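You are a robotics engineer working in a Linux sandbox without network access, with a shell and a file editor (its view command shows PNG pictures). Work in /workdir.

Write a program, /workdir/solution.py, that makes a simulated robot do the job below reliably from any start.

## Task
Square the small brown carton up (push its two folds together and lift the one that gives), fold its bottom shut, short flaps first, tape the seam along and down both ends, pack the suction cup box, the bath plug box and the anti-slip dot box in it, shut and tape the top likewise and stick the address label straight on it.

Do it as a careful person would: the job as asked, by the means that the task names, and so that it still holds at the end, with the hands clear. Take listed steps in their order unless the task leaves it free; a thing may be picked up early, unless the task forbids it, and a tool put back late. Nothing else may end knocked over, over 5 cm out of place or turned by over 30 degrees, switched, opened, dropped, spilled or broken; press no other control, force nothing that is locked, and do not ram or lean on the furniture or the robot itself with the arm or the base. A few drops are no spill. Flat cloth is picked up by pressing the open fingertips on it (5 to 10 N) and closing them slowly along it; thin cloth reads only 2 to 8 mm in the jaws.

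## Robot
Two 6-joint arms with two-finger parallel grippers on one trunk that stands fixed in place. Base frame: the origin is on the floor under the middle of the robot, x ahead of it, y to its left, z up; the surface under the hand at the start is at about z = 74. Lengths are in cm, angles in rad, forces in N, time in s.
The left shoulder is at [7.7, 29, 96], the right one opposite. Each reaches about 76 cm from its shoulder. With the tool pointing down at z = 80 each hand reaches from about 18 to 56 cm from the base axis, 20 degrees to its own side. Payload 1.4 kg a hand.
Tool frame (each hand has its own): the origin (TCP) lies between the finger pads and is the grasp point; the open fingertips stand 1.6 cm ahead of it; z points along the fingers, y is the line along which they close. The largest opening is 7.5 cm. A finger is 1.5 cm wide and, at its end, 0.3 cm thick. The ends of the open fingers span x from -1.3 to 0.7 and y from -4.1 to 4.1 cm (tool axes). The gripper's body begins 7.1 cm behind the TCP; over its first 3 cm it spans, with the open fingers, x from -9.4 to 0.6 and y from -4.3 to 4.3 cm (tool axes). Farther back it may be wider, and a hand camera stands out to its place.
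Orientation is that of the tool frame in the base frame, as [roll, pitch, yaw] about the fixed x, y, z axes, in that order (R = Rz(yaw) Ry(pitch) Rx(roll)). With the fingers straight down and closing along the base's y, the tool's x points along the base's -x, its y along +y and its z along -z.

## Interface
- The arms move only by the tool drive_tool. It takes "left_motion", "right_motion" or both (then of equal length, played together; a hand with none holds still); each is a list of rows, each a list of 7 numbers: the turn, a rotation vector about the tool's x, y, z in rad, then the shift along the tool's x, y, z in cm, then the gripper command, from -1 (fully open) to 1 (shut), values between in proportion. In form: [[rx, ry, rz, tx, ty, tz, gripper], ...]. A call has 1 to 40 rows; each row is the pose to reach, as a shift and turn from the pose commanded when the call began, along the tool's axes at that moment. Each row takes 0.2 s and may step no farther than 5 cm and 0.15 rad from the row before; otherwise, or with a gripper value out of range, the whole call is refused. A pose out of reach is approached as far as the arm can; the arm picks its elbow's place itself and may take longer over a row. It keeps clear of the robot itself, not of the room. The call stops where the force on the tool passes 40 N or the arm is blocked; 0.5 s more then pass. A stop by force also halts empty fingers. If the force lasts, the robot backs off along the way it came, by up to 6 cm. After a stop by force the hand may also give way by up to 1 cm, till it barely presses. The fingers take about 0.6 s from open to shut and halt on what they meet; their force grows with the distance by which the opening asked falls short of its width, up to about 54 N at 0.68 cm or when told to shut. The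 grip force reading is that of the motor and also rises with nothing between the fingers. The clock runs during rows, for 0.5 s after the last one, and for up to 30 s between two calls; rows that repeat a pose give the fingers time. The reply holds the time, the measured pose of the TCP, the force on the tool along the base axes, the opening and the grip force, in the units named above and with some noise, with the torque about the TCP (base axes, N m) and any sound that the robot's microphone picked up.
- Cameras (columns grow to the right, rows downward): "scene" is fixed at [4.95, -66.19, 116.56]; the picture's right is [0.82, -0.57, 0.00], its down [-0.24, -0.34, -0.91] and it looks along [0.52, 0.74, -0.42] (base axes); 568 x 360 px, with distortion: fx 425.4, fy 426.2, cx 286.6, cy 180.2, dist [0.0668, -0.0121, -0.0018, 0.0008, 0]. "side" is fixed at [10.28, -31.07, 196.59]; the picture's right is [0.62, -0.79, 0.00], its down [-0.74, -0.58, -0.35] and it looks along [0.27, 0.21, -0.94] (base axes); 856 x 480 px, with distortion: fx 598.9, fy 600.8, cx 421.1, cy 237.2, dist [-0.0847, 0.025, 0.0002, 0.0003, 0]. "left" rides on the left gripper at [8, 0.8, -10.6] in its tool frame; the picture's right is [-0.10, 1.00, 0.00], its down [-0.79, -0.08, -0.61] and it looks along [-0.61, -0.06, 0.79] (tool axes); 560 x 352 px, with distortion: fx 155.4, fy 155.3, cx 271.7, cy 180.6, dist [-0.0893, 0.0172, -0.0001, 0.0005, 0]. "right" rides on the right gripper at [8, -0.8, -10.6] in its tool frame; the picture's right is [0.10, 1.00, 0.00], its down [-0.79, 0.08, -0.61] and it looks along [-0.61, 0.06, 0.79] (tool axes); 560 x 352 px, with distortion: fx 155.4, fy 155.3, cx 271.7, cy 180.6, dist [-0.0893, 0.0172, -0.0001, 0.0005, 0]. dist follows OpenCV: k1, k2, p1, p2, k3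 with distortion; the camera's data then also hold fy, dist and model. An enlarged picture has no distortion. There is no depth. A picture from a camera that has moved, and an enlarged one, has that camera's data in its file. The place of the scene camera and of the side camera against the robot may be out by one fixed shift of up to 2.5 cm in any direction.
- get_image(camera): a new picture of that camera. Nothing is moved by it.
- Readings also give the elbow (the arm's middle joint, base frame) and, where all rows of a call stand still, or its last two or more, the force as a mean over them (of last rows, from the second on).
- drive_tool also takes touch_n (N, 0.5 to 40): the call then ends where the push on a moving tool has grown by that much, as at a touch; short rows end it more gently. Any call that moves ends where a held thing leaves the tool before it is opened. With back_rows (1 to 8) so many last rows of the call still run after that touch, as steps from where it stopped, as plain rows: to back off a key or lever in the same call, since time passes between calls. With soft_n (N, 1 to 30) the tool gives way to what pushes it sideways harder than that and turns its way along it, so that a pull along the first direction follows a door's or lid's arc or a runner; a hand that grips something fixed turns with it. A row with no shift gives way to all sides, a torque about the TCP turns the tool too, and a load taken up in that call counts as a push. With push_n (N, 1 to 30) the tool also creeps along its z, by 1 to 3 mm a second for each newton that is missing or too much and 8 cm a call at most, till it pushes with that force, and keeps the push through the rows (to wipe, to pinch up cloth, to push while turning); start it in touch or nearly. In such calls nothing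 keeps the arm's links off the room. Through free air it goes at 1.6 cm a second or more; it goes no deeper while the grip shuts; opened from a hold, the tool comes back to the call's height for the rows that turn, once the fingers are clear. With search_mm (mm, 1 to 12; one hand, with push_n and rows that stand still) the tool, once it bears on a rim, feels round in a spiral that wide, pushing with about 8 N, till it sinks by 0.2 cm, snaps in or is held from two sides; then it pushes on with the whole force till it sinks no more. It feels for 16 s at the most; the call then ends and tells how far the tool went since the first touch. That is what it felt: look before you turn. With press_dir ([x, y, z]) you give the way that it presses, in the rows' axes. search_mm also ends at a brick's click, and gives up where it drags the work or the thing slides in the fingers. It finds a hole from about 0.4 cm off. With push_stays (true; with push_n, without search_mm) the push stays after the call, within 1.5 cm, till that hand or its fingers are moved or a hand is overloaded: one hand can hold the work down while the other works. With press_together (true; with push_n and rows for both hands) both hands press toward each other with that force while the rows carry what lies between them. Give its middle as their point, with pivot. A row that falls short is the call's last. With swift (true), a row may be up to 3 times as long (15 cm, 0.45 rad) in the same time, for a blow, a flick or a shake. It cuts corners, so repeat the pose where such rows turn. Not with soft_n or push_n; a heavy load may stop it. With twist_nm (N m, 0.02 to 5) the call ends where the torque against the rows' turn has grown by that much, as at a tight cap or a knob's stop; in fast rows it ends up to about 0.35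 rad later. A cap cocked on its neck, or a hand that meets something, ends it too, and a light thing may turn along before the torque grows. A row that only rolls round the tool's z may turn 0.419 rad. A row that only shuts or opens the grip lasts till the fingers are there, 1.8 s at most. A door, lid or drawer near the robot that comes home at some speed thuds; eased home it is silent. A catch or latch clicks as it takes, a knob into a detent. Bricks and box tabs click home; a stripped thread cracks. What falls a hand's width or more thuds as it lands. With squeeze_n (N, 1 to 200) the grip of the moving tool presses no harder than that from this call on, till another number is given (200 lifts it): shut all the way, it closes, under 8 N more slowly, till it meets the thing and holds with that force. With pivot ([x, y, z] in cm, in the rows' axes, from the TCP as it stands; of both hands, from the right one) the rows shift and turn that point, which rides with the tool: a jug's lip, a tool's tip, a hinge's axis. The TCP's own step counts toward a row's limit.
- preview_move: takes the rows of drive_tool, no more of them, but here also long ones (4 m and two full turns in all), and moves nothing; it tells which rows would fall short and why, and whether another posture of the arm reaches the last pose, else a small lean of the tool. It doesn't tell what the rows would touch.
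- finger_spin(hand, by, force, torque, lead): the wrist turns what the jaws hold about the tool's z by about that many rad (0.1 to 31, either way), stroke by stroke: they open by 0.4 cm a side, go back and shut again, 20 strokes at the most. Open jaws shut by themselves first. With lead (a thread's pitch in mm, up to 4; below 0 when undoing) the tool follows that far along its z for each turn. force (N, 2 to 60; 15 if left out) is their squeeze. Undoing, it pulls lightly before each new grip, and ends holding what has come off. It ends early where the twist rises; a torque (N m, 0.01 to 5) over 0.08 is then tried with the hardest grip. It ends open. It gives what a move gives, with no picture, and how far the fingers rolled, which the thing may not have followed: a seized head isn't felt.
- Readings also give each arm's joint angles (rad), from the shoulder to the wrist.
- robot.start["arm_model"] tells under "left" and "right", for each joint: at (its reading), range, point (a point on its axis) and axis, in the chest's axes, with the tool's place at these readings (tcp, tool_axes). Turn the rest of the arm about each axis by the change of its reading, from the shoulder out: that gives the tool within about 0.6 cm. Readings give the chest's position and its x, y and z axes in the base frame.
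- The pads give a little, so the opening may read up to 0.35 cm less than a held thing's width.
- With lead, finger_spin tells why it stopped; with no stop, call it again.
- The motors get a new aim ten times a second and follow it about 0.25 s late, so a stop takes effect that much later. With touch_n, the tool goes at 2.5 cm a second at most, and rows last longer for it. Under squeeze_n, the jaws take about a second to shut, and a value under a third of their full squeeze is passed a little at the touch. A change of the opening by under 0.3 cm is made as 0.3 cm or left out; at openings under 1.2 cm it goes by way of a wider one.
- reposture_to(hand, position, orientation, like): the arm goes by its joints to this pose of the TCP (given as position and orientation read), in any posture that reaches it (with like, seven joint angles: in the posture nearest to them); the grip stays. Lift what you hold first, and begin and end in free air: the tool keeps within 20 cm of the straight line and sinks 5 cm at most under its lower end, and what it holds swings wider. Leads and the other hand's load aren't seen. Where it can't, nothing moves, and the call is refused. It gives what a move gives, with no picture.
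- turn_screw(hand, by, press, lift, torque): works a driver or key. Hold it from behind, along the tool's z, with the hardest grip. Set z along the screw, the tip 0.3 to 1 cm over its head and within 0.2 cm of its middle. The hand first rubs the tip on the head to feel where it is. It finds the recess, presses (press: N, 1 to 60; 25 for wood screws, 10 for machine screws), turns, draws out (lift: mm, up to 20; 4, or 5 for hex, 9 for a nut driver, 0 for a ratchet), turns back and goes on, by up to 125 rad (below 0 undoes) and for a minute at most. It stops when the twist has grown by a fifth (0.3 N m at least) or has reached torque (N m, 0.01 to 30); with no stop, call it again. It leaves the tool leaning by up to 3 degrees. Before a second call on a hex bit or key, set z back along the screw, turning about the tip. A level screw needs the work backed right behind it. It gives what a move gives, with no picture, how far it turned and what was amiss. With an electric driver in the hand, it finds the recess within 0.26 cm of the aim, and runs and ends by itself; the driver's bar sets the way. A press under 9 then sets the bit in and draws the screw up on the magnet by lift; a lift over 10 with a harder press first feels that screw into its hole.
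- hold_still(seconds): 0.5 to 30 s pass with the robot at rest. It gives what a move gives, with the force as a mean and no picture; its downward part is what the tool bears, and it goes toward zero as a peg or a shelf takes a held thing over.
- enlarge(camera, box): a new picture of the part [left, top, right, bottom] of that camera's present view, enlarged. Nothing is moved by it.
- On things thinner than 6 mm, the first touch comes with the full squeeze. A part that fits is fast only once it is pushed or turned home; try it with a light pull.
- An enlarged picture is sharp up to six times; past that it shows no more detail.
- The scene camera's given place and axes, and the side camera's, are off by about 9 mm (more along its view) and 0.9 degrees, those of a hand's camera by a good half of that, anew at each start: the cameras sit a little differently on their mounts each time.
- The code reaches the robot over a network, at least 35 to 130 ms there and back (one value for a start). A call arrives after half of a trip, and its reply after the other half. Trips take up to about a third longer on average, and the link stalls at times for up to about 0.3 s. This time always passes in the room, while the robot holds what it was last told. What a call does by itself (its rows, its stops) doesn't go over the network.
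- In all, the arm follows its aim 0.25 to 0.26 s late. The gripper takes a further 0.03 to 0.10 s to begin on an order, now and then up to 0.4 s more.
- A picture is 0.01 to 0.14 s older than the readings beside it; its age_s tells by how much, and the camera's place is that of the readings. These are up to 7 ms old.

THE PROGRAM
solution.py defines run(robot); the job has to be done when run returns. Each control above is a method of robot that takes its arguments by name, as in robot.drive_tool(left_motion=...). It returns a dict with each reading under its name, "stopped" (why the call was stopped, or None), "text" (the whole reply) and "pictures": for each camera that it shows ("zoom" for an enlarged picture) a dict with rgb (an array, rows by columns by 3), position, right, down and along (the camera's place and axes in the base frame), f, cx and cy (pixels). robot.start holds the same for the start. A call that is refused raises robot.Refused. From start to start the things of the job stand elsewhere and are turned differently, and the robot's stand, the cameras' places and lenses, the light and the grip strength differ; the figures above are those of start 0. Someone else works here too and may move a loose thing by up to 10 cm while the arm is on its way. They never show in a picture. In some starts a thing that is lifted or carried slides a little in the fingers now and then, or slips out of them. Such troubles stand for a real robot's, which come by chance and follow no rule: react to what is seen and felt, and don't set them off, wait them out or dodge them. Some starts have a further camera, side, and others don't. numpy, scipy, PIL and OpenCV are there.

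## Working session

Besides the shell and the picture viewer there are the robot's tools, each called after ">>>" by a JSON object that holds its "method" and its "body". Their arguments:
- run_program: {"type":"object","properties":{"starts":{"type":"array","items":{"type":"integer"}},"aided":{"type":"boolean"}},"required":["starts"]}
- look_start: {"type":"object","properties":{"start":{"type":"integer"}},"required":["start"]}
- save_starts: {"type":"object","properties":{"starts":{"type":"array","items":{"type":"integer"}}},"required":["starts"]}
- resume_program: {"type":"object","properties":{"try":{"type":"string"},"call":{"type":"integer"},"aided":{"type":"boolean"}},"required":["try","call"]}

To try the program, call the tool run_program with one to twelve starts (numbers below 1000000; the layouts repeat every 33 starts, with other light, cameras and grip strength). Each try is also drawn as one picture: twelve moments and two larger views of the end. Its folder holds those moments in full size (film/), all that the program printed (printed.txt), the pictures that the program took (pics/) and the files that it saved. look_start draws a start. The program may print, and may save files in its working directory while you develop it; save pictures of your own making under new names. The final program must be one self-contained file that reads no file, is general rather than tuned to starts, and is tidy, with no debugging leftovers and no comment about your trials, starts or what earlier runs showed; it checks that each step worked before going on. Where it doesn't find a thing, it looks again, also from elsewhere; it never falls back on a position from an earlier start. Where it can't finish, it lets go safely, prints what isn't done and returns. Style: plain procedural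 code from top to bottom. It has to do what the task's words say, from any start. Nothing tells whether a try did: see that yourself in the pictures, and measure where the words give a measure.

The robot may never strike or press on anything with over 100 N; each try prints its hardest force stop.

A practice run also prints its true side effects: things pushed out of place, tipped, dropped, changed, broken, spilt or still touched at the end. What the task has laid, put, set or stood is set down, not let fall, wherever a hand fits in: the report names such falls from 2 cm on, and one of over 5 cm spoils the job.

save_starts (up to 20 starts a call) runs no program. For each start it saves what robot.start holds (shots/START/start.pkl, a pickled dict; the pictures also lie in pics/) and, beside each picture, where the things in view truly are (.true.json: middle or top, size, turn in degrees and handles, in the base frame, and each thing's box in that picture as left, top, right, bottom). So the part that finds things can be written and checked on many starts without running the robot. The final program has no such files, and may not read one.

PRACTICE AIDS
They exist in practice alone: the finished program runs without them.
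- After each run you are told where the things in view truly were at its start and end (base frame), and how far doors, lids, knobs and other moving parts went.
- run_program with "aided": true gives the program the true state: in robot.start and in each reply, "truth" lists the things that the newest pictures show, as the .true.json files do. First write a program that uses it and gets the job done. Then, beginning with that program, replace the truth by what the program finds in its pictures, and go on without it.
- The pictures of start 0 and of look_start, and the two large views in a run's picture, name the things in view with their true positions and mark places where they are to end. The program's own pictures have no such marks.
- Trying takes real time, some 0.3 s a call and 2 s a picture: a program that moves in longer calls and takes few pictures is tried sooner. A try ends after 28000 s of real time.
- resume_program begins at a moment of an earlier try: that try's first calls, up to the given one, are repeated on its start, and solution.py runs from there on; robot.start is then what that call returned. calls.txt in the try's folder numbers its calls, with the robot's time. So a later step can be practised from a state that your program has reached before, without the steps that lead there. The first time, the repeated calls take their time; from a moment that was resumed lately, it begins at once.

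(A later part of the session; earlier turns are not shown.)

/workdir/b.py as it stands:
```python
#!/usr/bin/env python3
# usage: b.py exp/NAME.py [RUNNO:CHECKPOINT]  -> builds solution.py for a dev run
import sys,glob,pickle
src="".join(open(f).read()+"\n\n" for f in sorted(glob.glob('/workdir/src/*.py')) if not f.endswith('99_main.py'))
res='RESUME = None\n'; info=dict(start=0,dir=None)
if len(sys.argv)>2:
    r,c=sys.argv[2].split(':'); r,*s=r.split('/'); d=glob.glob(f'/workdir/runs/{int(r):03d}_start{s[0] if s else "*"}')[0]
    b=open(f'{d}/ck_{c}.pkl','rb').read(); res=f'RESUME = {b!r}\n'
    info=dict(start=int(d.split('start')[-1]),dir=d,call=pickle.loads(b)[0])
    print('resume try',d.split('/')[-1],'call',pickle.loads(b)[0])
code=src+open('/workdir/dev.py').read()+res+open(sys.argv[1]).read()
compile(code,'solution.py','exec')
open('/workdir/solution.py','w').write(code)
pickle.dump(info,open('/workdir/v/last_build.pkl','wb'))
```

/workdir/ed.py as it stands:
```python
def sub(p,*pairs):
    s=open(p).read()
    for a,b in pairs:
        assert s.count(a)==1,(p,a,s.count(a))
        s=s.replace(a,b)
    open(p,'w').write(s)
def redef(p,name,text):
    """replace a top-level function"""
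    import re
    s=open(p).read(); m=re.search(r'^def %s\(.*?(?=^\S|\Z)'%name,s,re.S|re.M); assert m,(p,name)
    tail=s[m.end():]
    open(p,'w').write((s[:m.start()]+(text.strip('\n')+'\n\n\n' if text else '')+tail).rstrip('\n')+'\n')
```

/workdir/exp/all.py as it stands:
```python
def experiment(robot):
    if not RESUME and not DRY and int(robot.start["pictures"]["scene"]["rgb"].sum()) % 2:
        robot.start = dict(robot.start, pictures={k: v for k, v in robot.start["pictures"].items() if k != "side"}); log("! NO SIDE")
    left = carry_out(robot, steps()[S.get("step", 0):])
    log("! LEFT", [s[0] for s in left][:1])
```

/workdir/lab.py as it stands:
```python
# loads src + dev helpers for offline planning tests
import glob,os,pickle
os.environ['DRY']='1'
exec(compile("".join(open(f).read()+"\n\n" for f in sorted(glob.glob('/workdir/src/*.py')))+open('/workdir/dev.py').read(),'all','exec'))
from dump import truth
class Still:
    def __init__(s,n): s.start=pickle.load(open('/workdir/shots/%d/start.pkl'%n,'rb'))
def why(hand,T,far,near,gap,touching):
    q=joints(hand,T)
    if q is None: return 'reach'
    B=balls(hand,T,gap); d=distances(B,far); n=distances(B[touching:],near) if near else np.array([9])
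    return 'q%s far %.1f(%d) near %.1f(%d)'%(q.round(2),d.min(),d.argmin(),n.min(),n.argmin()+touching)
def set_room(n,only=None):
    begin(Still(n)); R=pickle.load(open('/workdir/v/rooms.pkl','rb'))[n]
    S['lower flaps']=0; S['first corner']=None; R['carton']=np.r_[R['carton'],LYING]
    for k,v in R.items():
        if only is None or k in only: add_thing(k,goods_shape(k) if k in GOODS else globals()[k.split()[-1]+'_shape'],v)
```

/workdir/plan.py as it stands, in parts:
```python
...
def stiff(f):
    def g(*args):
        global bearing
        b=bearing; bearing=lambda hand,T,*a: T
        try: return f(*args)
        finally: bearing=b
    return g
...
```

```bash
cd /workdir && cat plan.py; cat src/40_fold.py
```

```text
# kinematic dry run of the whole job on modelled layouts: plan.py 0,1,2 [v]
exec(open('/workdir/lab.py').read())
from multiprocessing import Pool
class Mock:
    class Refused(Exception): pass
    n=0; t=0; truth={}
    def rep(s,P=None):
        o=dict(text='',stopped=None,time=s.t)
        for h in HANDS:
            A=(P or {}).get(h,S['sent'][h]); o[h+'_position']=A[:3,3]; o[h+'_orientation']=Rotation.from_matrix(A[:3,:3]).as_euler('xyz'); o[h+'_ft_force']=[0,0,0]; o[h+'_finger_gap']=max(s.width.get(h,.3),(1-S['grip'][h])*3.75)
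        return o
    def drive_tool(s,**k):
        s.n+=1; P={}
        for h in HANDS:
            rows=k.get(h+'_motion')
            if rows is None: continue
            bad=0
            for r in rows:
                P[h]=S['sent'][h]@frame(Rotation.from_rotvec(r[:3]).as_matrix(),r[3:6]); bad+=joints(h,P[h],AS_READ) is None
            if bad: log('!! out of reach',h,bad)
            n=len(rows)
        s.t+=n*.2+.6; S.setdefault('heard',[]).append('rip')
        return s.rep(P)
    def hold_still(s,seconds): s.t+=seconds; return s.rep()
def look(*a,**k): return 0.0
def nothing(*a,**k): return None,20,{}
survey=snap=boxes_state=carton_state=tr=gun_state=checkpoint=state=print_=nothing; see_grip=lambda *a:False
def shows(*a): return []
_grasp=grasp
def grasp(robot,hand,name,grip):
    robot.width[hand]=handling(name)[0]; _grasp(robot,hand,name,grip)
_release=release
def release(robot,hand,gap):
    _release(robot,hand,gap); robot.width[hand]=.3
def stiff(f):
    def g(*args):
        global bearing
        b=bearing; bearing=lambda hand,T,*a: T
        try: return f(*args)
        finally: bearing=b
    return g
lift_fold,hold_flaps,run_gun=map(stiff,(lift_fold,hold_flaps,run_gun))
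flap_state=nothing
_pf=push_flaps
def push_flaps(robot,pose,angles,forces): return _pf(robot,pose,angles,dict(forces))
_aof=ahead_of_friction
def ahead_of_friction(hand,path):
    w=min(-1 if q is None else min((q-JOINT_LOW).min(),(JOINT_HIGH-q).min()) for T in path for q in [joints(hand,T)])
    if w<-0.03: log('!  beyond limit',hand,'%.2f'%w,[f.name for f in traceback.extract_stack()[-5:-2]])
    return _aof(hand,path)
def recover(robot):
    pickle.dump(plain_state(),open('/workdir/v/mock%d.pkl'%S['n'],'wb')); raise KeyboardInterrupt
def one(n):
    global print
    _LOG.clear(); set_room(n); S['heard']=[]; S['play']=dict.fromkeys(HANDS,0*JOINT_PLAY); S['homes']={}; r=Mock(); r.width={}; t0=time.time(); print=nothing
    for h in HANDS: S['aim'][h]=S['pose'][h]=S['sent'][h]=S['read'][h]=tool((30,ARM_BASE[h][1]*.7,104),-UP,(-1,0,0))
    S['n']=n
    try: left=carry_out(r,steps()); res='OK' if not left else 'STOP '+left[0][0]
    except KeyboardInterrupt: res='STOP'
    except Exception: res='CRASH '+traceback.format_exc()[-500:]
    L=[l for l in _LOG if l.startswith('!' if len(sys.argv)>2 else ('!!','!  '))]
    L=[l for l in dict.fromkeys(L) if len(sys.argv)<3 or re.search(sys.argv[2]+'|^!!|^!  ',l)]
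    return re.sub(r'array|np\.float64| +(?= )|(?<=\[) ','','%d %s t%.0f cpu %.0f pinch %d pass %d gun %d'%(n,res,r.t,time.time()-t0,*[sum(l.startswith(k) for l in _LOG) for k in ('! pinch','! shift','! shift gun')])+''.join('\n   '+l[:200] for l in L))
if __name__=='__main__':
    N=range(32) if sys.argv[1]=='all' else [int(a) for a in sys.argv[1].split(',')]
    with Pool(2) as p:
        for o in p.imap(one,N): sys.stdout.write(o+'\n'); sys.stdout.flush()
# ---------------------------------------------------------------- folding the flaps

CREASED = 33  # a long flap that has been pressed shut springs back no farther than this


def on_flap(C, theta, side, angle, along=0.0, off=0.3):
    """A point on a flap's outer face and the way to push it shut."""
    hinge, axis, out, normal, _ = flap(side, theta, angle)
    radius = np.interp(angle, (40, 90, 130), (6.2, 5.0, 5.9))
    return at(C, hinge + out * radius + normal * off + axis * along), -C[:3, :3] @ normal


def sides_for(C, theta, sides):
    """Which hand takes which of two opposite flaps."""
    return dict(zip(HANDS, sorted(sides, key=lambda side: -at(C, wall(side, theta)[0]) @ vec(0.2, 1, 0))))


def push_flaps(robot, pose, angles, forces):
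    """Fold two flaps toward each other; `pose` gives a hand's pose, its touching point and the way to push at an angle.

    Each hand's force is tuned on the way to what its flap needs. Gives the angle where a hand was blocked, or else the last one."""
    aside = dict.fromkeys(HANDS, 0.0)
    for angle in angles:
        wanted, share = {hand: pose(hand, angle) for hand in HANDS}, np.interp(angle, (0, 20, 90), (0, 0.8, 1))
        for _ in range(4):
            pushing = [[bearing(hand, T, way * forces[hand] * share + aside[hand], point)] for hand, (T, point, way) in wanted.items()]
            if move_both(robot, *pushing, cm=1.2)["stopped"]:
                return angle - 1
            short_by = []
            for hand, (T, point, way) in wanted.items():
                miss = at(T, point) - at(S["pose"][hand], point)
                lag = miss @ unit(way)
                forces[hand] = float(np.clip(forces[hand] + 2.0 * lag, 2.0, 16.0))
                aside[hand] = np.clip(0.7 * aside[hand] + 2.0 * (miss - lag * unit(way)), -4, 4)
                short_by.append(np.linalg.norm(miss - min(lag, 0) * unit(way)))
            flap_state(robot, angle, short_by, forces)  #DEV
            if max(short_by) < 1.0:
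                break
        if max(short_by) > 3.0:
            return angle - 1
    return angles[-1]


def short_flap_pose(C, theta, side, hold, angle, off=0.3):
    """The open hand folds a short flap with its inner finger; the outer one ends outside the wall."""
    along, sign, splay, lean_high, lean_low = hold
    point, way = on_flap(C, theta, side, angle, along, off)
    _, axis, normal, _, _ = wall(side, theta)
    axis, normal = C[:3, :3] @ axis, C[:3, :3] @ normal
    lean = np.interp(angle, (45, 90), (lean_high, lean_low))
    z = -UP * cos(lean) - sign * axis * sin(lean) - normal * sin(splay)
    T = tool(point, z, cross(normal, z) * np.sign(cross(normal, z) @ axis) * sign)
    finger = vec(0, -3.9 * np.sign(T[:3, 1] @ normal), 1.6)
    return tip_at(point, T[:3, :3], finger), finger, way


def plan_short_flaps(C, theta):
    """The hold of each hand with the most room to spare, and that room."""
    who, far, best = sides_for(C, theta, (LEFT, RIGHT)), fixtures(), (-9.0, None)
    angles = (0, 45, 90, 130)
    near = [packed(carton_blocks(C, theta, (0, 0, a, a))) for a in angles]
    for along in (-3.5, 3.5):
        found = {}
        for hand, side in who.items():
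            options = []
            for sign in (1, -1):
                for splay in (0, 12):
                    def spare(lean, keys):
                        return min(margin(hand, short_flap_pose(C, theta, side, (along, sign, splay, lean, lean), angles[k], 2.5 if k == 0 else 0.8)[0],
                                          far, near[k], 7.5, FINGERS) for k in keys)
                    high = max((min(spare(lean, (0, 1)), 1.5) - abs(lean) / 100, lean) for lean in range(-40, 41, 10))
                    low = max((min(spare(lean, (2, 3)), 1.5) - abs(lean) / 100, lean) for lean in range(-20, 21, 5))
                    options.append((min(high[0], low[0]) - splay / 100, (along, sign, splay, high[1], low[1])))
            found[hand] = max(options)
        worth = min(worth for worth, _ in found.values())
        if worth > best[0]:
            best = worth, {hand: hold for hand, (_, hold) in found.items()}
    return best


def fold_short_flaps(robot):
    """Fold both short flaps in and squeeze each against its wall, so that they stay down."""
    who = sides_for(*carton(), (LEFT, RIGHT))
    worth, holds = plan_short_flaps(*carton())
    log("! short", float(worth), *holds.values())  #DEV

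    def pose(hand, angle, off=0.3):
        return short_flap_pose(*carton(), who[hand], holds[hand], angle, off)

    travel_both(robot, {hand: pose(hand, 0, 2.5)[0] for hand in HANDS}, dict.fromkeys(HANDS, OPEN))
    confirm(robot, "carton")
    forces = dict.fromkeys(HANDS, 5.5)
    if push_flaps(robot, pose, (15, 30, 45, 60, 75), forces) < 75 or min(forces.values()) < 2.5 and numbers_of("carton")[SHORT_FLAPS].max() < 25:
        raise Failed("the fingers missed the short flaps")
    numbers_of("carton")[SHORT_FLAPS] = 60
    if push_flaps(robot, pose, (90, 110, 130), forces) < 130:
        raise Failed("something blocks the short flaps")
    pressed = {hand: bearing(hand, pose(hand, 130)[0], -UP * 3) for hand in HANDS}
    drive(robot, {hand: line(S["aim"][hand], pressed[hand], least=8) for hand in HANDS}, dict.fromkeys(HANDS, gap_command(2.3 if S["lower flaps"] else 1.7)), squeeze_n=30)
    wait(robot, 4)
    carton_state(robot, "pinched"); state(robot)  #DEV
    drive(robot, {hand: [pose(hand, 130)[0]] * 3 for hand in HANDS}, dict.fromkeys(HANDS, OPEN), squeeze_n=200)
    move_both(robot, *[[pose(hand, angle)[0] for angle in (110, 90, 70, 50)] for hand in HANDS], cm=1.5)
    numbers_of("carton")[SHORT_FLAPS] = 90


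def palm_pose(C, theta, side, hold, angle, off=0.3):
    """The open hand leans away from a flap: its upper fingertip folds the flap, its lower one passes down outside the wall."""
    sign, splay, lean = hold
    point, way = on_flap(C, theta, side, angle, 0, off)
    axis, normal = (C[:3, :3] @ v for v in wall(side, theta)[1:3])
    y = sign * (normal * cos(splay) - UP * sin(splay))
    z = -(UP * cos(splay) + normal * sin(splay)) * cos(lean) + axis * sin(lean)
    finger = vec(0, -3.9 * sign, 1.6)
    return tool(point, z, cross(y, z), finger), finger, way


def plan_long_flaps(C, theta):
    """The hold of each hand with the most room to spare, and that room."""
    who, far, found = sides_for(C, theta, (FAR, NEAR)), fixtures(), {}
    stages = [(angle, off, packed(carton_blocks(C, theta, (angle, angle, 90, 90)))) for angle, off in ((0, 2.8), (45, 0.3), (90, 0))]
    for hand, side in who.items():
        options = []
        for hold in product((1, -1), (30, 35, 40, 45, 50), range(-60, 61, 10)):
            spare = min(margin(hand, palm_pose(C, theta, side, hold, angle, off)[0], far, near, 7.5) for angle, off, near in stages)
            if spare > -1:
                T, finger, _ = palm_pose(C, theta, side, hold, 90)
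                spare = min(spare, margin(hand, bearing(hand, T, -UP * 10, finger), far, None, 7.5) - 0.5)
            options.append((min(spare, 1.5) - abs(hold[2]) / 150 + (hold[1] - 50) / 30, hold))
        found[hand] = max(options)
    return min(worth for worth, _ in found.values()), {hand: hold for hand, (_, hold) in found.items()}


def fold_long_flaps(robot):
    """Crease both long flaps shut; they spring half open again. A hand whose flap is creased already backs the carton up."""
    who = sides_for(*carton(), (FAR, NEAR))
    worth, holds = plan_long_flaps(*carton())
    log("! long", float(worth), *holds.values())  #DEV

    def pose(hand, angle, off=0.3):
        return palm_pose(*carton(), who[hand], holds[hand], angle, off)

    def pushing(hand, angle):
        T, finger, way = pose(hand, angle)
        return (T, finger, way) if numbers_of("carton")[FLAPS][who[hand]] < CREASED else (pose(hand, 92)[0], finger, way * vec(1, 1, 0) - UP)

    travel_both(robot, {hand: pose(hand, 0, 2.8)[0] for hand in HANDS}, dict.fromkeys(HANDS, OPEN))
    confirm(robot, "carton")
    last = push_flaps(robot, pushing, (10, 22, 35, 48, 60, 72, 84, 94, 96), dict.fromkeys(HANDS, 7.0))
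    wait(robot, 3)
    carton_state(robot, "pressed")  #DEV
    move_both(robot, *[[pose(hand, min(angle, last), off)[0] for angle, off in ((90, 0.3), (65, 0.6), (35, 1), (0, 1))] for hand in HANDS], cm=1.0)
    numbers_of("carton")[LONG_FLAPS] = last / 2
    look(robot, "carton", [carton_but(LONG_FLAPS, angles) for angles in ((45, 10), (10, 45), (10, 10))])
    if last < 70 or numbers_of("carton")[LONG_FLAPS].min() < CREASED:
        raise Failed("the long flaps do not stay half shut")
```

```bash
cd /workdir && export OMP_NUM_THREADS=1; python - <<'E'
from ed import *
sub('plan.py',('_pf=push_flaps','_pf=stiff(push_flaps)'))
E
python plan.py 4 | cut -c1-200; ./b.py exp/all.py; (nice python plan.py all > v/p1.txt 2>&1 &)
```

```text
4 OK t685 cpu 36 pinch 2 pass 5 gun 2
```

>>> {"method": "run_program", "body": {"starts": [364,365,366,369,372,375,377,381,383,384,386,393], "aided": true}}

```text
start 364: the program ran to its end; ended at 516 s after 206 calls; force stops 0; side effects: none; picture: runs/084_start364/film.png
truly, at the start (base frame, cm): small brown carton middle [43.0, 16.0, 74.2], turned -50.0 degrees; suction cup box middle [36.8, 41.9, 75.8], turned -62.0 degrees; small brown carton inside top [39.5, 13.2, 81.8], turned -50.0 degrees; bath plug box middle [23.5, 46.1, 75.5], turned 48.0 degrees; anti-slip dot box middle [26.0, 30.5, 75.3], turned -86.0 degrees; address label middle [49.9, 45.3, 81.5], turned -48.0 degrees; small brown carton left bottom flap middle [34.2, 13.3, 74.8], turned to 0.0 degrees (shut 90.0, open 0.0); small brown carton front bottom flap middle [36.1, 10.3, 74.2], turned to 0.0 degrees (shut 90.0, open 0.0); small brown carton back bottom flap middle [45.7, -1.2, 75.1], turned to 0.0 degrees (shut 90.0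, open 0.0); small brown carton left wall middle [40.7, 18.7, 74.8], turned to 2.0 degrees (shut 90.0, open 0.0); small brown carton left top flap middle [47.3, 24.2, 74.8], turned to 0.0 degrees (shut 90.0, open 0.0); label feeder middle [52.3, 47.5, 77.7], turned -48.0 degrees; small brown carton right bottom flap middle [48.3, -3.6, 74.4], turned to -0.0 degrees (shut 90.0, open 0.0); small brown carton front top flap middle [49.8, 21.7, 74.2], turned to 0.0 degrees (shut 90.0, open 0.0); small brown carton back wall middle [52.6, 4.5, 75.1], turned to 178.0 degrees (shut 90.0, open 0.0); small brown carton right wall middle [54.8, 1.8, 74.4], turned to 2.0 degrees (shut 90.0, open 0.0)
truly, at the end (base frame, cm): small brown carton middle [44.7, -0.8, 86.6], turned -26.0 degrees; suction cup box middle [35.6, 44.9, 75.8], turned -68.0 degrees; small brown carton inside top [48.0, 6.1, 91.1], turned -26.0 degrees; bath plug box middle [23.5, 46.1, 75.5], turned 48.0 degrees; anti-slip dot box middle [16.7, 52.3, 75.3], turned -150.0 degrees; address label middle [49.9, 45.3, 81.5], turned -48.0 degrees; small brown carton left wall middle [38.2, 10.8, 86.6], turned to 87.4 degrees (shut 90.0, open 0.0); small brown carton left bottom flap middle [41.5, 9.0, 90.6], turned to 100.5 degrees (shut 90.0, open 0.0); small brown carton back bottom flap middle [50.6, 10.0, 94.1], turned to 52.0 degrees (shut 90.0, open 0.0); small brown carton left top flap middle [38.2, 10.8, 78.2], turned to 0.9 degrees (shut 90.0, open 0.0); small brown carton back wall middle [51.9, 12.8, 86.6], turned to 92.6 degrees (shut 90.0, open 0.0); label feeder middle [52.3, 47.5, 77.7], turned -48.0 degrees; small brown carton front bottom flap middle [46.0, 1.9, 94.0], turned to 52.4 degrees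 (shut 90.0, open 0.0); small brown carton back top flap middle [51.8, 12.7, 77.8], turned to 1.4 degrees (shut 90.0, open 0.0); small brown carton right bottom flap middle [55.0, 2.9, 90.6], turned to 100.6 degrees (shut 90.0, open 0.0); spare tape roll middle [31.8, 66.9, 76.4], turned -139.0 degrees
truly, parts that move: small brown carton left bottom flap turns from 90 (shut) to 0 (open) degrees: 0 at the start, 0 to 161.6 on the way, 100.5 at the end; small brown carton front bottom flap turns from 90 (shut) to 0 (open) degrees: 0 at the start, -2 to 90.6 on the way, 52.4 at the end; small brown carton back bottom flap turns from 90 (shut) to 0 (open) degrees: 0 at the start, -9.3 to 90.6 on the way, 52 at the end; small brown carton left wall turns from 90 (shut) to 0 (open) degrees: 2 at the start, 2 to 135 on the way, 87.4 at the end; small brown carton left top flap turns from 90 (shut) to 0 (open) degrees: 0 at the start, 0 to 5.8 on the way, 0.9 at the end; small brown carton right bottom flap turns from 90 (shut) to 0 (open) degrees: -0 at the start, -0 to 167.8 on the way, 100.6 at the end; small brown carton front top flap turns from 90 (shut) to 0 (open) degrees: 0 at the start, -0.3 to 2.4 on the way, 0.1 at the end; small brown carton back wall turns from 90 (shut) to 0 (open) degrees: 178 at the start, 45 to 178 on the way, 92.6 at the end
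Could not tape the bottom: the gun is out of reach.
Could not tape the bottom: the gun is out of reach.
Could not tape the bottom: the gun is out of reach.
Could not tape the bottom: the gun is out of reach.
Could not tape the bottom: the gun is out of reach.
Could not tape the bottom: the gun is out of reach.

start 365: the program ran to its end; ended at 1180 s after 548 calls; force stops 0; side effects: none; picture: runs/084_start365/film.png
truly, at the start (base frame, cm): suction cup box middle [23.5, 34.5, 75.8], turned 117.0 degrees; small brown carton inside top [43.4, 14.8, 81.8], turned -54.0 degrees; bath plug box middle [35.6, 35.3, 75.5], turned 142.0 degrees; anti-slip dot box middle [23.1, 54.2, 75.3], turned 54.0 degrees; address label middle [44.2, 45.6, 81.5], turned -30.0 degrees; small brown carton front bottom flap middle [39.8, 12.2, 74.2], turned to 0.0 degrees (shut 90.0, open 0.0); small brown carton left bottom flap middle [38.0, 15.3, 74.8], turned to 0.0 degrees (shut 90.0, open 0.0); small brown carton back bottom flap middle [48.6, 0.1, 75.1], turned to 0.0 degrees (shut 90.0, open 0.0); small brown carton right bottom flap middle [50.9, -2.5, 74.4], turned to -0.0 degrees (shut 90.0, open 0.0); small brown carton left wall middle [44.9, 20.3, 74.8], turned to 2.0 degrees (shut 90.0, open 0.0); spare tape roll middle [36.7, 72.0, 76.4], turned -141.0 degrees; small brown carton back wall middle [55.8, 5.3, 75.1], turned to 178.0 degrees (shut 90.0, open 0.0); label feeder middle [45.9, 48.5, 77.7], turned -30.0 degrees; small brown carton right wall middle [57.8, 2.4, 74.4], turned to 2.0 degrees (shut 90.0, open 0.0); small brown carton left top flap middle [51.8, 25.3, 74.8], turned to 0.0 degrees (shut 90.0, open 0.0); small brown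 carton front top flap middle [54.2, 22.6, 74.2], turned to 0.0 degrees (shut 90.0, open 0.0)
truly, at the end (base frame, cm): small brown carton middle [50.4, 19.1, 79.2], turned -28.0 degrees; suction cup box middle [45.1, 7.7, 76.5], turned -28.0 degrees; small brown carton inside top [46.8, 12.3, 74.8], turned -28.0 degrees; bath plug box middle [54.7, 12.2, 76.2], turned 153.0 degrees; anti-slip dot box middle [45.2, 17.1, 76.0], turned 150.0 degrees; address label middle [45.6, 9.8, 84.5], turned -118.0 degrees; small brown carton left top flap middle [40.5, 15.8, 83.9], turned to 89.9 degrees (shut 90.0, open 0.0); small brown carton left wall middle [37.1, 17.5, 79.2], turned to 88.3 degrees (shut 90.0, open 0.0); small brown carton front top flap middle [48.6, 15.7, 84.3], turned to 90.2 degrees (shut 90.0, open 0.0); label feeder middle [45.9, 48.5, 77.7], turned -30.0 degrees; small brown carton left bottom flap middle [40.5, 15.8, 74.5], turned to 89.7 degrees (shut 90.0, open 0.0); small brown carton back top flap middle [45.3, 8.7, 84.3], turned to 90.2 degrees (shut 90.0, open 0.0); small brown carton front bottom flap middle [48.6, 15.7, 74.2], turned to 90.0 degrees (shut 90.0, open 0.0); small brown carton back wall middle [43.5, 5.3, 79.2], turned to 91.7 degrees (shut 90.0, open 0.0); small brown carton right top flap middle [53.4, 8.7, 83.9], turned to 89.9 degrees (shut 90.0, open 0.0); small brown carton back bottom flap middle [45.3, 8.7, 74.2], turned to 90.0 degrees (shut 90.0, open 0.0)
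truly, parts that move: small brown carton front bottom flap turns from 90 (shut) to 0 (open) degrees: 0 at the start, -2.3 to 90.6 on the way, 90 at the end; small brown carton left bottom flap turns from 90 (shut) to 0 (open) degrees: 0 at the start, 0 to 165.9 on the way, 89.7 at the end; small brown carton back bottom flap turns from 90 (shut) to 0 (open) degrees: 0 at the start, -9 to 90.6 on the way, 90 at the end; small brown carton right bottom flap turns from 90 (shut) to 0 (open) degrees: -0 at the start, -0 to 164.3 on the way, 89.9 at the end; small brown carton left wall turns from 90 (shut) to 0 (open) degrees: 2 at the start, 2 to 135 on the way, 88.3 at the end; small brown carton back wall turns from 90 (shut) to 0 (open) degrees: 178 at the start, 45 to 178 on the way, 91.7 at the end; small brown carton right wall turns from 90 (shut) to 0 (open) degrees: 2 at the start, 2 to 135 on the way, 88.3 at the end; small brown carton left top flap turns from 90 (shut) to 0 (open) degrees: 0 at the start, 0 to 149.3 on the way, 89.9 at the end
Could not pack the bath plug box: the bath plug box was moved.

start 366: the program ran to its end; ended at 974 s after 542 calls; force stops 0; side effects: none; picture: runs/084_start366/film.png
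truly, at the start (base frame, cm): small brown carton middle [51.3, -8.1, 74.2], turned -91.0 degrees; suction cup box middle [35.9, 9.5, 75.8], turned 148.0 degrees; small brown carton inside top [46.9, -8.0, 81.8], turned -91.0 degrees; bath plug box middle [50.8, 10.2, 75.5], turned 12.0 degrees; anti-slip dot box middle [37.9, 26.4, 75.3], turned 142.0 degrees; address label middle [64.6, 13.0, 81.5], turned -91.0 degrees; small brown carton front bottom flap middle [42.4, -7.9, 74.2], turned to 0.0 degrees (shut 90.0, open 0.0); small brown carton left bottom flap middle [42.9, -4.4, 74.8], turned to 0.0 degrees (shut 90.0, open 0.0); small brown carton back bottom flap middle [42.1, -22.9, 75.1], turned to 0.0 degrees (shut 90.0, open 0.0); small brown carton right bottom flap middle [42.4, -26.4, 74.4], turned to -0.0 degrees (shut 90.0, open 0.0); small brown carton left wall middle [51.4, -4.6, 74.8], turned to 2.0 degrees (shut 90.0, open 0.0); small brown carton back wall middle [51.0, -23.1, 75.1], turned to 178.0 degrees (shut 90.0, open 0.0); small brown carton right wall middle [50.9, -26.7, 74.4], turned to 2.0 degrees (shut 90.0, open 0.0); small brown carton left top flap middle [59.9, -4.8, 74.8], turned to 0.0 degrees (shut 90.0, open 0.0); small brown carton front top flap middle [60.2, -8.4, 74.2], turned to 0.0 degrees (shut 90.0, open 0.0); small brown carton back top flap middle [59.8, -23.3, 75.1], turned to 0.0 degrees (shut 90.0, open 0.0)
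truly, at the end (base frame, cm): small brown carton middle [44.4, -1.6, 79.2], turned -38.0 degrees; suction cup box middle [37.4, -12.1, 76.5], turned -37.0 degrees; small brown carton inside top [39.7, -7.7, 74.8], turned -38.0 degrees; bath plug box middle [47.6, -8.9, 76.2], turned 146.0 degrees; anti-slip dot box middle [38.6, -2.5, 76.0], turned -37.0 degrees; address label middle [38.3, -9.8, 84.5], turned -129.0 degrees; door lever middle [15.6, 51.5, 102.1], turned to -0.0 degrees (shut 0.0, open 40.0); small brown carton back top flap middle [37.6, -10.9, 84.3], turned to 90.3 degrees (shut 90.0, open 0.0); small brown carton back wall middle [35.2, -14.0, 79.2], turned to 91.4 degrees (shut 90.0, open 0.0); small brown carton right top flap middle [45.6, -12.4, 83.9], turned to 90.0 degrees (shut 90.0, open 0.0); small brown carton right wall middle [48.6, -14.6, 79.2], turned to 88.6 degrees (shut 90.0, open 0.0); small brown carton left top flap middle [34.0, -3.2, 83.9], turned to 90.0 degrees (shut 90.0, open 0.0); small brown carton back bottom flap middle [37.6, -10.9, 74.2], turned to 90.0 degrees (shut 90.0, open 0.0); small brown carton front top flap middle [42.0, -4.6, 84.3], turned to 90.2 degrees (shut 90.0, open 0.0); blue tape gun middle [49.4, -50.2, 76.9], turned 8.0 degrees; small brown carton left wall middle [30.9, -0.9, 79.2], turned to 88.6 degrees (shut 90.0, open 0.0)
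truly, parts that move: small brown carton front bottom flap turns from 90 (shut) to 0 (open) degrees: 0 at the start, -2.3 to 90.5 on the way, 90 at the end; small brown carton left bottom flap turns from 90 (shut) to 0 (open) degrees: 0 at the start, 0 to 166.7 on the way, 89.7 at the end; small brown carton back bottom flap turns from 90 (shut) to 0 (open) degrees: 0 at the start, -7.7 to 90.5 on the way, 90 at the end; small brown carton right bottom flap turns from 90 (shut) to 0 (open) degrees: -0 at the start, -1.5 to 166.6 on the way, 89.9 at the end; small brown carton left wall turns from 90 (shut) to 0 (open) degrees: 2 at the start, 2 to 135 on the way, 88.6 at the end; small brown carton back wall turns from 90 (shut) to 0 (open) degrees: 178 at the start, 45 to 178 on the way, 91.4 at the end; small brown carton right wall turns from 90 (shut) to 0 (open) degrees: 2 at the start, 2 to 135 on the way, 88.6 at the end; small brown carton left top flap turns from 90 (shut) to 0 (open) degrees: 0 at the start, 0 to 149.2 on the way, 90 at the end

start 369: the program ran to its end; ended at 1004 s after 565 calls; force stops 0; side effects: none; picture: runs/084_start369/film.png
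truly, at the start (base frame, cm): suction cup box middle [27.3, 21.3, 75.8], turned -141.0 degrees; small brown carton inside top [40.8, -1.4, 81.8], turned -83.0 degrees; bath plug box middle [32.0, 32.1, 75.5], turned 3.0 degrees; anti-slip dot box middle [45.2, 37.6, 75.3], turned 112.0 degrees; address label middle [55.5, 21.9, 81.5], turned -83.0 degrees; small brown carton left bottom flap middle [36.4, 1.6, 74.8], turned to 0.0 degrees (shut 90.0, open 0.0); small brown carton front bottom flap middle [36.4, -1.9, 74.2], turned to 0.0 degrees (shut 90.0, open 0.0); small brown carton back bottom flap middle [38.1, -16.8, 75.1], turned to 0.0 degrees (shut 90.0, open 0.0); small brown carton left wall middle [44.8, 2.6, 74.8], turned to 2.0 degrees (shut 90.0, open 0.0); small brown carton back wall middle [46.9, -15.8, 75.1], turned to 178.0 degrees (shut 90.0, open 0.0); small brown carton left top flap middle [53.3, 3.6, 74.8], turned to 0.0 degrees (shut 90.0, open 0.0); small brown carton front top flap middle [54.0, 0.1, 74.2], turned to 0.0 degrees (shut 90.0, open 0.0); label feeder middle [58.8, 22.3, 77.7], turned -83.0 degrees; small brown carton back top flap middle [55.7, -14.8, 75.1], turned to 0.0 degrees (shut 90.0, open 0.0); door lever middle [1.7, 53.2, 102.1], turned to -0.0 degrees (shut 0.0, open 40.0); spare tape roll middle [56.7, 48.2, 76.4], turned -173.0 degrees
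truly, at the end (base frame, cm): small brown carton middle [44.5, -1.9, 79.2], turned -36.0 degrees; address label middle [38.4, -10.8, 84.5], turned -126.0 degrees; small brown carton back top flap middle [37.9, -11.4, 84.3], turned to 90.3 degrees (shut 90.0, open 0.0); small brown carton back wall middle [35.7, -14.5, 79.2], turned to 91.5 degrees (shut 90.0, open 0.0); small brown carton right top flap middle [46.0, -12.6, 83.9], turned to 89.9 degrees (shut 90.0, open 0.0); blue tape gun middle [48.8, -42.8, 76.9], turned 17.0 degrees; small brown carton right wall middle [49.1, -14.8, 79.2], turned to 88.5 degrees (shut 90.0, open 0.0); small brown carton left top flap middle [34.2, -3.7, 83.9], turned to 89.9 degrees (shut 90.0, open 0.0); small brown carton front top flap middle [42.2, -5.0, 84.3], turned to 90.2 degrees (shut 90.0, open 0.0); door lever middle [1.7, 53.2, 102.1], turned to -0.0 degrees (shut 0.0, open 40.0); small brown carton left wall middle [31.1, -1.6, 79.2], turned to 88.5 degrees (shut 90.0, open 0.0); label feeder middle [58.8, 22.3, 77.7], turned -83.0 degrees; small brown carton left bottom flap middle [34.2, -3.7, 74.5], turned to 89.7 degrees (shut 90.0, open 0.0); spare tape roll middle [56.7, 48.2, 76.4], turned -173.0 degrees; spare tape roll middle [65.9, 38.2, 76.4], turned -173.0 degrees
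truly, parts that move: small brown carton left bottom flap turns from 90 (shut) to 0 (open) degrees: 0 at the start, 0 to 165.8 on the way, 89.7 at the end; small brown carton front bottom flap turns from 90 (shut) to 0 (open) degrees: 0 at the start, -3.5 to 90.6 on the way, 90.1 at the end; small brown carton back bottom flap turns from 90 (shut) to 0 (open) degrees: 0 at the start, -7.7 to 90.6 on the way, 90 at the end; small brown carton left wall turns from 90 (shut) to 0 (open) degrees: 2 at the start, 2 to 135 on the way, 88.5 at the end; small brown carton back wall turns from 90 (shut) to 0 (open) degrees: 178 at the start, 45 to 178 on the way, 91.5 at the end; small brown carton left top flap turns from 90 (shut) to 0 (open) degrees: 0 at the start, 0 to 149.5 on the way, 89.9 at the end; small brown carton front top flap turns from 90 (shut) to 0 (open) degrees: 0 at the start, -8.1 to 90.3 on the way, 90.2 at the end; small brown carton back top flap turns from 90 (shut) to 0 (open) degrees: 0 at the start, -5.4 to 90.3 on the way, 90.3 at the end

start 372: the program ran to its end; ended at 1292 s after 716 calls; force stops 0; side effects: none; picture: runs/084_start372/film.png
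truly, at the start (base frame, cm): suction cup box middle [45.0, 19.0, 75.8], turned -6.0 degrees; small brown carton inside top [47.8, 0.1, 81.8], turned -100.0 degrees; bath plug box middle [62.5, 26.6, 75.5], turned 174.0 degrees; anti-slip dot box middle [47.3, 42.9, 75.3], turned -18.0 degrees; address label middle [71.2, 27.9, 81.5], turned -86.0 degrees; small brown carton back bottom flap middle [40.9, -13.9, 75.1], turned to 0.0 degrees (shut 90.0, open 0.0); small brown carton front bottom flap middle [43.5, 0.9, 74.2], turned to 0.0 degrees (shut 90.0, open 0.0); small brown carton left bottom flap middle [44.5, 4.2, 74.8], turned to 0.0 degrees (shut 90.0, open 0.0); small brown carton back wall middle [49.7, -15.4, 75.1], turned to 178.0 degrees (shut 90.0, open 0.0); small brown carton left wall middle [52.8, 2.8, 74.8], turned to 2.0 degrees (shut 90.0, open 0.0); small brown carton back top flap middle [58.4, -17.0, 75.1], turned to 0.0 degrees (shut 90.0, open 0.0); small brown carton front top flap middle [61.0, -2.2, 74.2], turned to 0.0 degrees (shut 90.0, open 0.0); small brown carton left top flap middle [61.2, 1.3, 74.8], turned to 0.0 degrees (shut 90.0, open 0.0)
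truly, at the end (base frame, cm): small brown carton middle [50.0, 6.1, 79.2], turned -33.0 degrees; address label middle [44.4, -2.9, 84.5], turned -122.0 degrees; small brown carton left wall middle [36.6, 5.6, 79.2], turned to 88.3 degrees (shut 90.0, open 0.0); small brown carton left top flap middle [39.9, 3.6, 83.9], turned to 90.0 degrees (shut 90.0, open 0.0); small brown carton back wall middle [42.1, -7.0, 79.2], turned to 91.7 degrees (shut 90.0, open 0.0); small brown carton back top flap middle [44.1, -3.8, 84.3], turned to 90.3 degrees (shut 90.0, open 0.0); small brown carton front top flap middle [48.0, 2.9, 84.3], turned to 90.2 degrees (shut 90.0, open 0.0); small brown carton right top flap middle [52.2, -4.5, 83.9], turned to 90.0 degrees (shut 90.0, open 0.0); blue tape gun middle [59.7, -40.0, 76.9], turned 1.0 degrees; small brown carton right wall middle [55.5, -6.5, 79.2], turned to 88.3 degrees (shut 90.0, open 0.0)
truly, parts that move: small brown carton back bottom flap turns from 90 (shut) to 0 (open) degrees: 0 at the start, -7.3 to 90.6 on the way, 90 at the end; small brown carton front bottom flap turns from 90 (shut) to 0 (open) degrees: 0 at the start, -2.9 to 90.6 on the way, 90 at the end; small brown carton left bottom flap turns from 90 (shut) to 0 (open) degrees: 0 at the start, 0 to 163.6 on the way, 89.7 at the end; small brown carton back wall turns from 90 (shut) to 0 (open) degrees: 178 at the start, 45 to 178 on the way, 91.7 at the end; small brown carton left wall turns from 90 (shut) to 0 (open) degrees: 2 at the start, 2 to 135 on the way, 88.3 at the end; small brown carton back top flap turns from 90 (shut) to 0 (open) degrees: 0 at the start, -0.7 to 90.3 on the way, 90.3 at the end; small brown carton front top flap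 turns from 90 (shut) to 0 (open) degrees: 0 at the start, -7.7 to 90.3 on the way, 90.2 at the end; small brown carton left top flap turns from 90 (shut) to 0 (open) degrees: 0 at the start, 0 to 149.4 on the way, 90 at the end
Could not tape the bottom: the tape does not hold the seam.
Could not tape the bottom: the tape does not hold the seam.

start 375: the program ran to its end; ended at 948 s after 489 calls; force stops 0; side effects: none; picture: runs/084_start375/film.png
truly, at the start (base frame, cm): small brown carton middle [36.7, -10.3, 74.2], turned -78.0 degrees; suction cup box middle [26.0, 9.9, 75.8], turned -158.0 degrees; small brown carton inside top [32.3, -11.2, 81.8], turned -78.0 degrees; bath plug box middle [39.6, 11.7, 75.5], turned -171.0 degrees; anti-slip dot box middle [30.6, 29.5, 75.3], turned 61.0 degrees; address label middle [47.5, 18.5, 81.5], turned -77.0 degrees; small brown carton left bottom flap middle [27.7, -8.6, 74.8], turned to 0.0 degrees (shut 90.0, open 0.0); small brown carton front bottom flap middle [28.0, -12.1, 74.2], turned to 0.0 degrees (shut 90.0, open 0.0); small brown carton left wall middle [36.0, -6.8, 74.8], turned to 2.0 degrees (shut 90.0, open 0.0); label feeder middle [50.8, 19.3, 77.7], turned -77.0 degrees; small brown carton left top flap middle [44.3, -5.1, 74.8], turned to 0.0 degrees (shut 90.0, open 0.0); small brown carton back bottom flap middle [31.2, -26.8, 75.1], turned to 0.0 degrees (shut 90.0, open 0.0); small brown carton front top flap middle [45.4, -8.4, 74.2], turned to 0.0 degrees (shut 90.0, open 0.0); small brown carton back wall middle [39.9, -24.9, 75.1], turned to 178.0 degrees (shut 90.0, open 0.0); small brown carton right bottom flap middle [32.3, -30.1, 74.4], turned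 to -0.0 degrees (shut 90.0, open 0.0); small brown carton right wall middle [40.6, -28.4, 74.4], turned to 2.0 degrees (shut 90.0, open 0.0)
truly, at the end (base frame, cm): small brown carton middle [43.0, -4.3, 79.2], turned -46.0 degrees; suction cup box middle [34.8, -13.8, 76.5], turned -46.0 degrees; small brown carton inside top [37.5, -9.6, 74.8], turned -46.0 degrees; bath plug box middle [45.1, -12.2, 76.2], turned 137.0 degrees; anti-slip dot box middle [37.5, -4.6, 76.0], turned -47.0 degrees; address label middle [35.7, -12.1, 84.5], turned -136.0 degrees; small brown carton back top flap middle [35.2, -12.8, 84.3], turned to 90.3 degrees (shut 90.0, open 0.0); small brown carton back wall middle [32.4, -15.4, 79.2], turned to 92.6 degrees (shut 90.0, open 0.0); small brown carton right top flap middle [42.7, -15.3, 83.9], turned to 90.0 degrees (shut 90.0, open 0.0); small brown carton right wall middle [45.5, -17.9, 79.2], turned to 87.4 degrees (shut 90.0, open 0.0); small brown carton front top flap middle [40.3, -6.9, 84.3], turned to 90.2 degrees (shut 90.0, open 0.0); small brown carton left top flap middle [32.7, -4.5, 83.9], turned to 90.0 degrees (shut 90.0, open 0.0); blue tape gun middle [43.6, -51.1, 76.9], turned 11.0 degrees; small brown carton back bottom flap middle [35.2, -12.8, 74.2], turned to 90.0 degrees (shut 90.0, open 0.0); label feeder middle [50.8, 19.3, 77.7], turned -77.0 degrees; spare tape roll middle [53.9, 42.8, 76.4], turned -174.0 degrees
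truly, parts that move: small brown carton left bottom flap turns from 90 (shut) to 0 (open) degrees: 0 at the start, 0 to 163.3 on the way, 89.7 at the end; small brown carton front bottom flap turns from 90 (shut) to 0 (open) degrees: 0 at the start, -3.3 to 90.5 on the way, 90 at the end; small brown carton left wall turns from 90 (shut) to 0 (open) degrees: 2 at the start, 2 to 135 on the way, 87.4 at the end; small brown carton left top flap turns from 90 (shut) to 0 (open) degrees: 0 at the start, 0 to 149.4 on the way, 90 at the end; small brown carton back bottom flap turns from 90 (shut) to 0 (open) degrees: 0 at the start, -26.7 to 90.6 on the way, 90 at the end; small brown carton front top flap turns from 90 (shut) to 0 (open) degrees: 0 at the start, -7.3 to 90.3 on the way, 90.2 at the end; small brown carton back wall turns from 90 (shut) to 0 (open) degrees: 178 at the start, 45 to 178 on the way, 92.6 at the end; small brown carton right bottom flap turns from 90 (shut) to 0 (open) degrees: -0 at the start, -0 to 162.6 on the way, 89.9 at the end

start 377: the program ran to its end; ended at 1174 s after 649 calls; force stops 0; side effects: none; picture: runs/084_start377/film.png
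truly, at the start (base frame, cm): suction cup box middle [42.6, 2.9, 75.8], turned -48.0 degrees; small brown carton inside top [35.8, -17.1, 81.8], turned -86.0 degrees; bath plug box middle [57.1, 3.9, 75.5], turned 120.0 degrees; anti-slip dot box middle [56.2, 16.9, 75.3], turned 134.0 degrees; address label middle [66.2, 3.2, 81.5], turned -96.0 degrees; small brown carton left bottom flap middle [31.5, -13.9, 74.8], turned to 0.0 degrees (shut 90.0, open 0.0); small brown carton front bottom flap middle [31.4, -17.4, 74.2], turned to 0.0 degrees (shut 90.0, open 0.0); small brown carton left wall middle [40.0, -13.2, 74.8], turned to 2.0 degrees (shut 90.0, open 0.0); small brown carton back bottom flap middle [32.5, -32.3, 75.1], turned to 0.0 degrees (shut 90.0, open 0.0); small brown carton back wall middle [41.4, -31.7, 75.1], turned to 178.0 degrees (shut 90.0, open 0.0); small brown carton right bottom flap middle [33.2, -35.8, 74.4], turned to -0.0 degrees (shut 90.0, open 0.0); small brown carton left top flap middle [48.5, -12.6, 74.8], turned to 0.0 degrees (shut 90.0, open 0.0); small brown carton front top flap middle [49.1, -16.1, 74.2], turned to 0.0 degrees (shut 90.0, open 0.0); small brown carton right wall middle [41.7, -35.2, 74.4], turned to 2.0 degrees (shut 90.0, open 0.0); small brown carton back top flap middle [50.2, -31.0, 75.1], turned to 0.0 degrees (shut 90.0, open 0.0); small brown carton right top flap middle [50.1, -34.5, 74.4], turned to -0.0 degrees (shut 90.0, open 0.0)
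truly, at the end (base frame, cm): small brown carton middle [45.3, -3.5, 79.2], turned -37.0 degrees; suction cup box middle [38.6, -14.2, 76.5], turned -36.0 degrees; bath plug box middle [49.0, -10.5, 76.2], turned 146.0 degrees; anti-slip dot box middle [39.6, -4.4, 76.0], turned 141.0 degrees; address label middle [39.3, -11.7, 84.5], turned -127.0 degrees; door lever middle [19.7, 46.3, 102.1], turned to -0.0 degrees (shut 0.0, open 40.0); small brown carton back top flap middle [38.6, -12.9, 84.3], turned to 90.2 degrees (shut 90.0, open 0.0); small brown carton back wall middle [36.3, -16.0, 79.2], turned to 91.3 degrees (shut 90.0, open 0.0); small brown carton right top flap middle [46.7, -14.2, 83.9], turned to 89.9 degrees (shut 90.0, open 0.0); small brown carton left top flap middle [34.9, -5.3, 83.9], turned to 89.9 degrees (shut 90.0, open 0.0); small brown carton right wall middle [49.8, -16.4, 79.2], turned to 88.7 degrees (shut 90.0, open 0.0); small brown carton front top flap middle [43.0, -6.5, 84.3], turned to 90.2 degrees (shut 90.0, open 0.0); small brown carton back bottom flap middle [38.6, -12.9, 74.2], turned to 90.0 degrees (shut 90.0, open 0.0); small brown carton left wall middle [31.8, -3.1, 79.2], turned to 88.7 degrees (shut 90.0, open 0.0); small brown carton left bottom flap middle [34.9, -5.3, 74.5], turned to 89.7 degrees (shut 90.0, open 0.0); small brown carton front bottom flap middle [43.0, -6.5, 74.2], turned to 90.0 degrees (shut 90.0, open 0.0)
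truly, parts that move: small brown carton left bottom flap turns from 90 (shut) to 0 (open) degrees: 0 at the start, 0 to 165.7 on the way, 89.7 at the end; small brown carton front bottom flap turns from 90 (shut) to 0 (open) degrees: 0 at the start, -2.9 to 90.6 on the way, 90 at the end; small brown carton left wall turns from 90 (shut) to 0 (open) degrees: 2 at the start, 2 to 135 on the way, 88.7 at the end; small brown carton back bottom flap turns from 90 (shut) to 0 (open) degrees: 0 at the start, -8.8 to 90.5 on the way, 90 at the end; small brown carton back wall turns from 90 (shut) to 0 (open) degrees: 178 at the start, 45 to 178 on the way, 91.3 at the end; small brown carton right bottom flap turns from 90 (shut) to 0 (open) degrees: -0 at the start, -0 to 164 on the way, 89.7 at the end; small brown carton left top flap turns from 90 (shut) to 0 (open) degrees: 0 at the start, 0 to 149.4 on the way, 89.9 at the end; small brown carton front top flap turns from 90 (shut) to 0 (open) degrees: 0 at the start, -9.6 to 90.3 on the way, 90.2 at the end
Could not tape the top: the long flaps do not shut.
Could not tape the top: the tape does not catch.

start 381: the program ran to its end; ended at 1028 s after 586 calls; force stops 0; side effects: none; picture: runs/084_start381/film.png
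truly, at the start (base frame, cm): suction cup box middle [32.3, 24.7, 75.8], turned -98.0 degrees; small brown carton inside top [44.1, 0.6, 81.8], turned -84.0 degrees; bath plug box middle [47.2, 17.9, 75.5], turned 29.0 degrees; anti-slip dot box middle [31.8, 41.8, 75.3], turned 149.0 degrees; address label middle [58.8, 23.9, 81.5], turned -84.0 degrees; small brown carton front bottom flap middle [39.7, 0.1, 74.2], turned to 0.0 degrees (shut 90.0, open 0.0); small brown carton left bottom flap middle [39.7, 3.6, 74.8], turned to 0.0 degrees (shut 90.0, open 0.0); small brown carton back bottom flap middle [41.4, -14.8, 75.1], turned to 0.0 degrees (shut 90.0, open 0.0); small brown carton right bottom flap middle [42.2, -18.2, 74.4], turned to -0.0 degrees (shut 90.0, open 0.0); small brown carton left wall middle [48.2, 4.6, 74.8], turned to 2.0 degrees (shut 90.0, open 0.0); small brown carton back wall middle [50.2, -13.8, 75.1], turned to 178.0 degrees (shut 90.0, open 0.0); small brown carton right wall middle [50.6, -17.3, 74.4], turned to 2.0 degrees (shut 90.0, open 0.0); door lever middle [5.0, 55.2, 102.1], turned to -0.0 degrees (shut 0.0, open 40.0); label feeder middle [62.1, 24.3, 77.7], turned -84.0 degrees; small brown carton left top flap middle [56.6, 5.6, 74.8], turned to 0.0 degrees (shut 90.0, open 0.0); small brown carton front top flap middle [57.4, 2.1, 74.2], turned to 0.0 degrees (shut 90.0, open 0.0)
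truly, at the end (base frame, cm): small brown carton middle [46.2, -1.4, 79.2], turned -33.0 degrees; address label middle [40.6, -10.2, 84.5], turned -122.0 degrees; small brown carton back top flap middle [40.3, -11.3, 84.3], turned to 90.3 degrees (shut 90.0, open 0.0); small brown carton back wall middle [38.2, -14.5, 79.2], turned to 92.0 degrees (shut 90.0, open 0.0); small brown carton right top flap middle [48.3, -12.1, 83.9], turned to 90.0 degrees (shut 90.0, open 0.0); small brown carton left top flap middle [36.1, -3.8, 83.9], turned to 90.0 degrees (shut 90.0, open 0.0); blue tape gun middle [52.3, -40.9, 76.9], turned 17.0 degrees; door lever middle [5.0, 55.2, 102.1], turned to -0.0 degrees (shut 0.0, open 40.0); small brown carton right wall middle [51.6, -14.1, 79.2], turned to 88.0 degrees (shut 90.0, open 0.0); small brown carton front top flap middle [44.1, -4.6, 84.3], turned to 90.2 degrees (shut 90.0, open 0.0); small brown carton left wall middle [32.8, -1.8, 79.2], turned to 88.0 degrees (shut 90.0, open 0.0); label feeder middle [62.1, 24.3, 77.7], turned -84.0 degrees; spare tape roll middle [60.1, 50.2, 76.4], turned -174.0 degrees
truly, parts that move: small brown carton front bottom flap turns from 90 (shut) to 0 (open) degrees: 0 at the start, -2.8 to 90.7 on the way, 90 at the end; small brown carton left bottom flap turns from 90 (shut) to 0 (open) degrees: 0 at the start, 0 to 163.7 on the way, 89.8 at the end; small brown carton back bottom flap turns from 90 (shut) to 0 (open) degrees: 0 at the start, -8 to 90.7 on the way, 90 at the end; small brown carton right bottom flap turns from 90 (shut) to 0 (open) degrees: -0 at the start, -0.8 to 166.6 on the way, 89.8 at the end; small brown carton left wall turns from 90 (shut) to 0 (open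) degrees: 2 at the start, 2 to 135 on the way, 88 at the end; small brown carton back wall turns from 90 (shut) to 0 (open) degrees: 178 at the start, 45 to 178 on the way, 92 at the end; small brown carton right wall turns from 90 (shut) to 0 (open) degrees: 2 at the start, 2 to 135 on the way, 88 at the end; door lever turns from 0 (shut) to 40 (open) degrees: -0 at the start, -0 to -0 on the way, -0 at the end
Could not pack the anti-slip dot box: the anti-slip dot box slipped from the fingers.

start 383: the program ran to its end; ended at 1110 s after 603 calls; force stops 0; side effects: none; picture: runs/084_start383/film.png
truly, at the start (base frame, cm): suction cup box middle [56.2, 15.3, 75.8], turned -7.0 degrees; small brown carton inside top [44.1, -11.5, 81.8], turned -85.0 degrees; bath plug box middle [44.8, 24.2, 75.5], turned 172.0 degrees; anti-slip dot box middle [57.6, 26.1, 75.3], turned -179.0 degrees; address label middle [76.7, 9.0, 81.5], turned -112.0 degrees; small brown carton left bottom flap middle [39.8, -8.4, 74.8], turned to 0.0 degrees (shut 90.0, open 0.0); door lever middle [25.8, 47.3, 102.1], turned to -0.0 degrees (shut 0.0, open 40.0); small brown carton front bottom flap middle [39.7, -11.9, 74.2], turned to 0.0 degrees (shut 90.0, open 0.0); small brown carton left wall middle [48.2, -7.6, 74.8], turned to 2.0 degrees (shut 90.0, open 0.0); small brown carton back bottom flap middle [41.1, -26.9, 75.1], turned to 0.0 degrees (shut 90.0, open 0.0); small brown carton right bottom flap middle [41.9, -30.3, 74.4], turned to -0.0 degrees (shut 90.0, open 0.0); small brown carton back wall middle [50.0, -26.0, 75.1], turned to 178.0 degrees (shut 90.0, open 0.0); small brown carton left top flap middle [56.7, -6.8, 74.8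], turned to 0.0 degrees (shut 90.0, open 0.0); small brown carton right wall middle [50.3, -29.5, 74.4], turned to 2.0 degrees (shut 90.0, open 0.0); small brown carton front top flap middle [57.4, -10.3, 74.2], turned to 0.0 degrees (shut 90.0, open 0.0)
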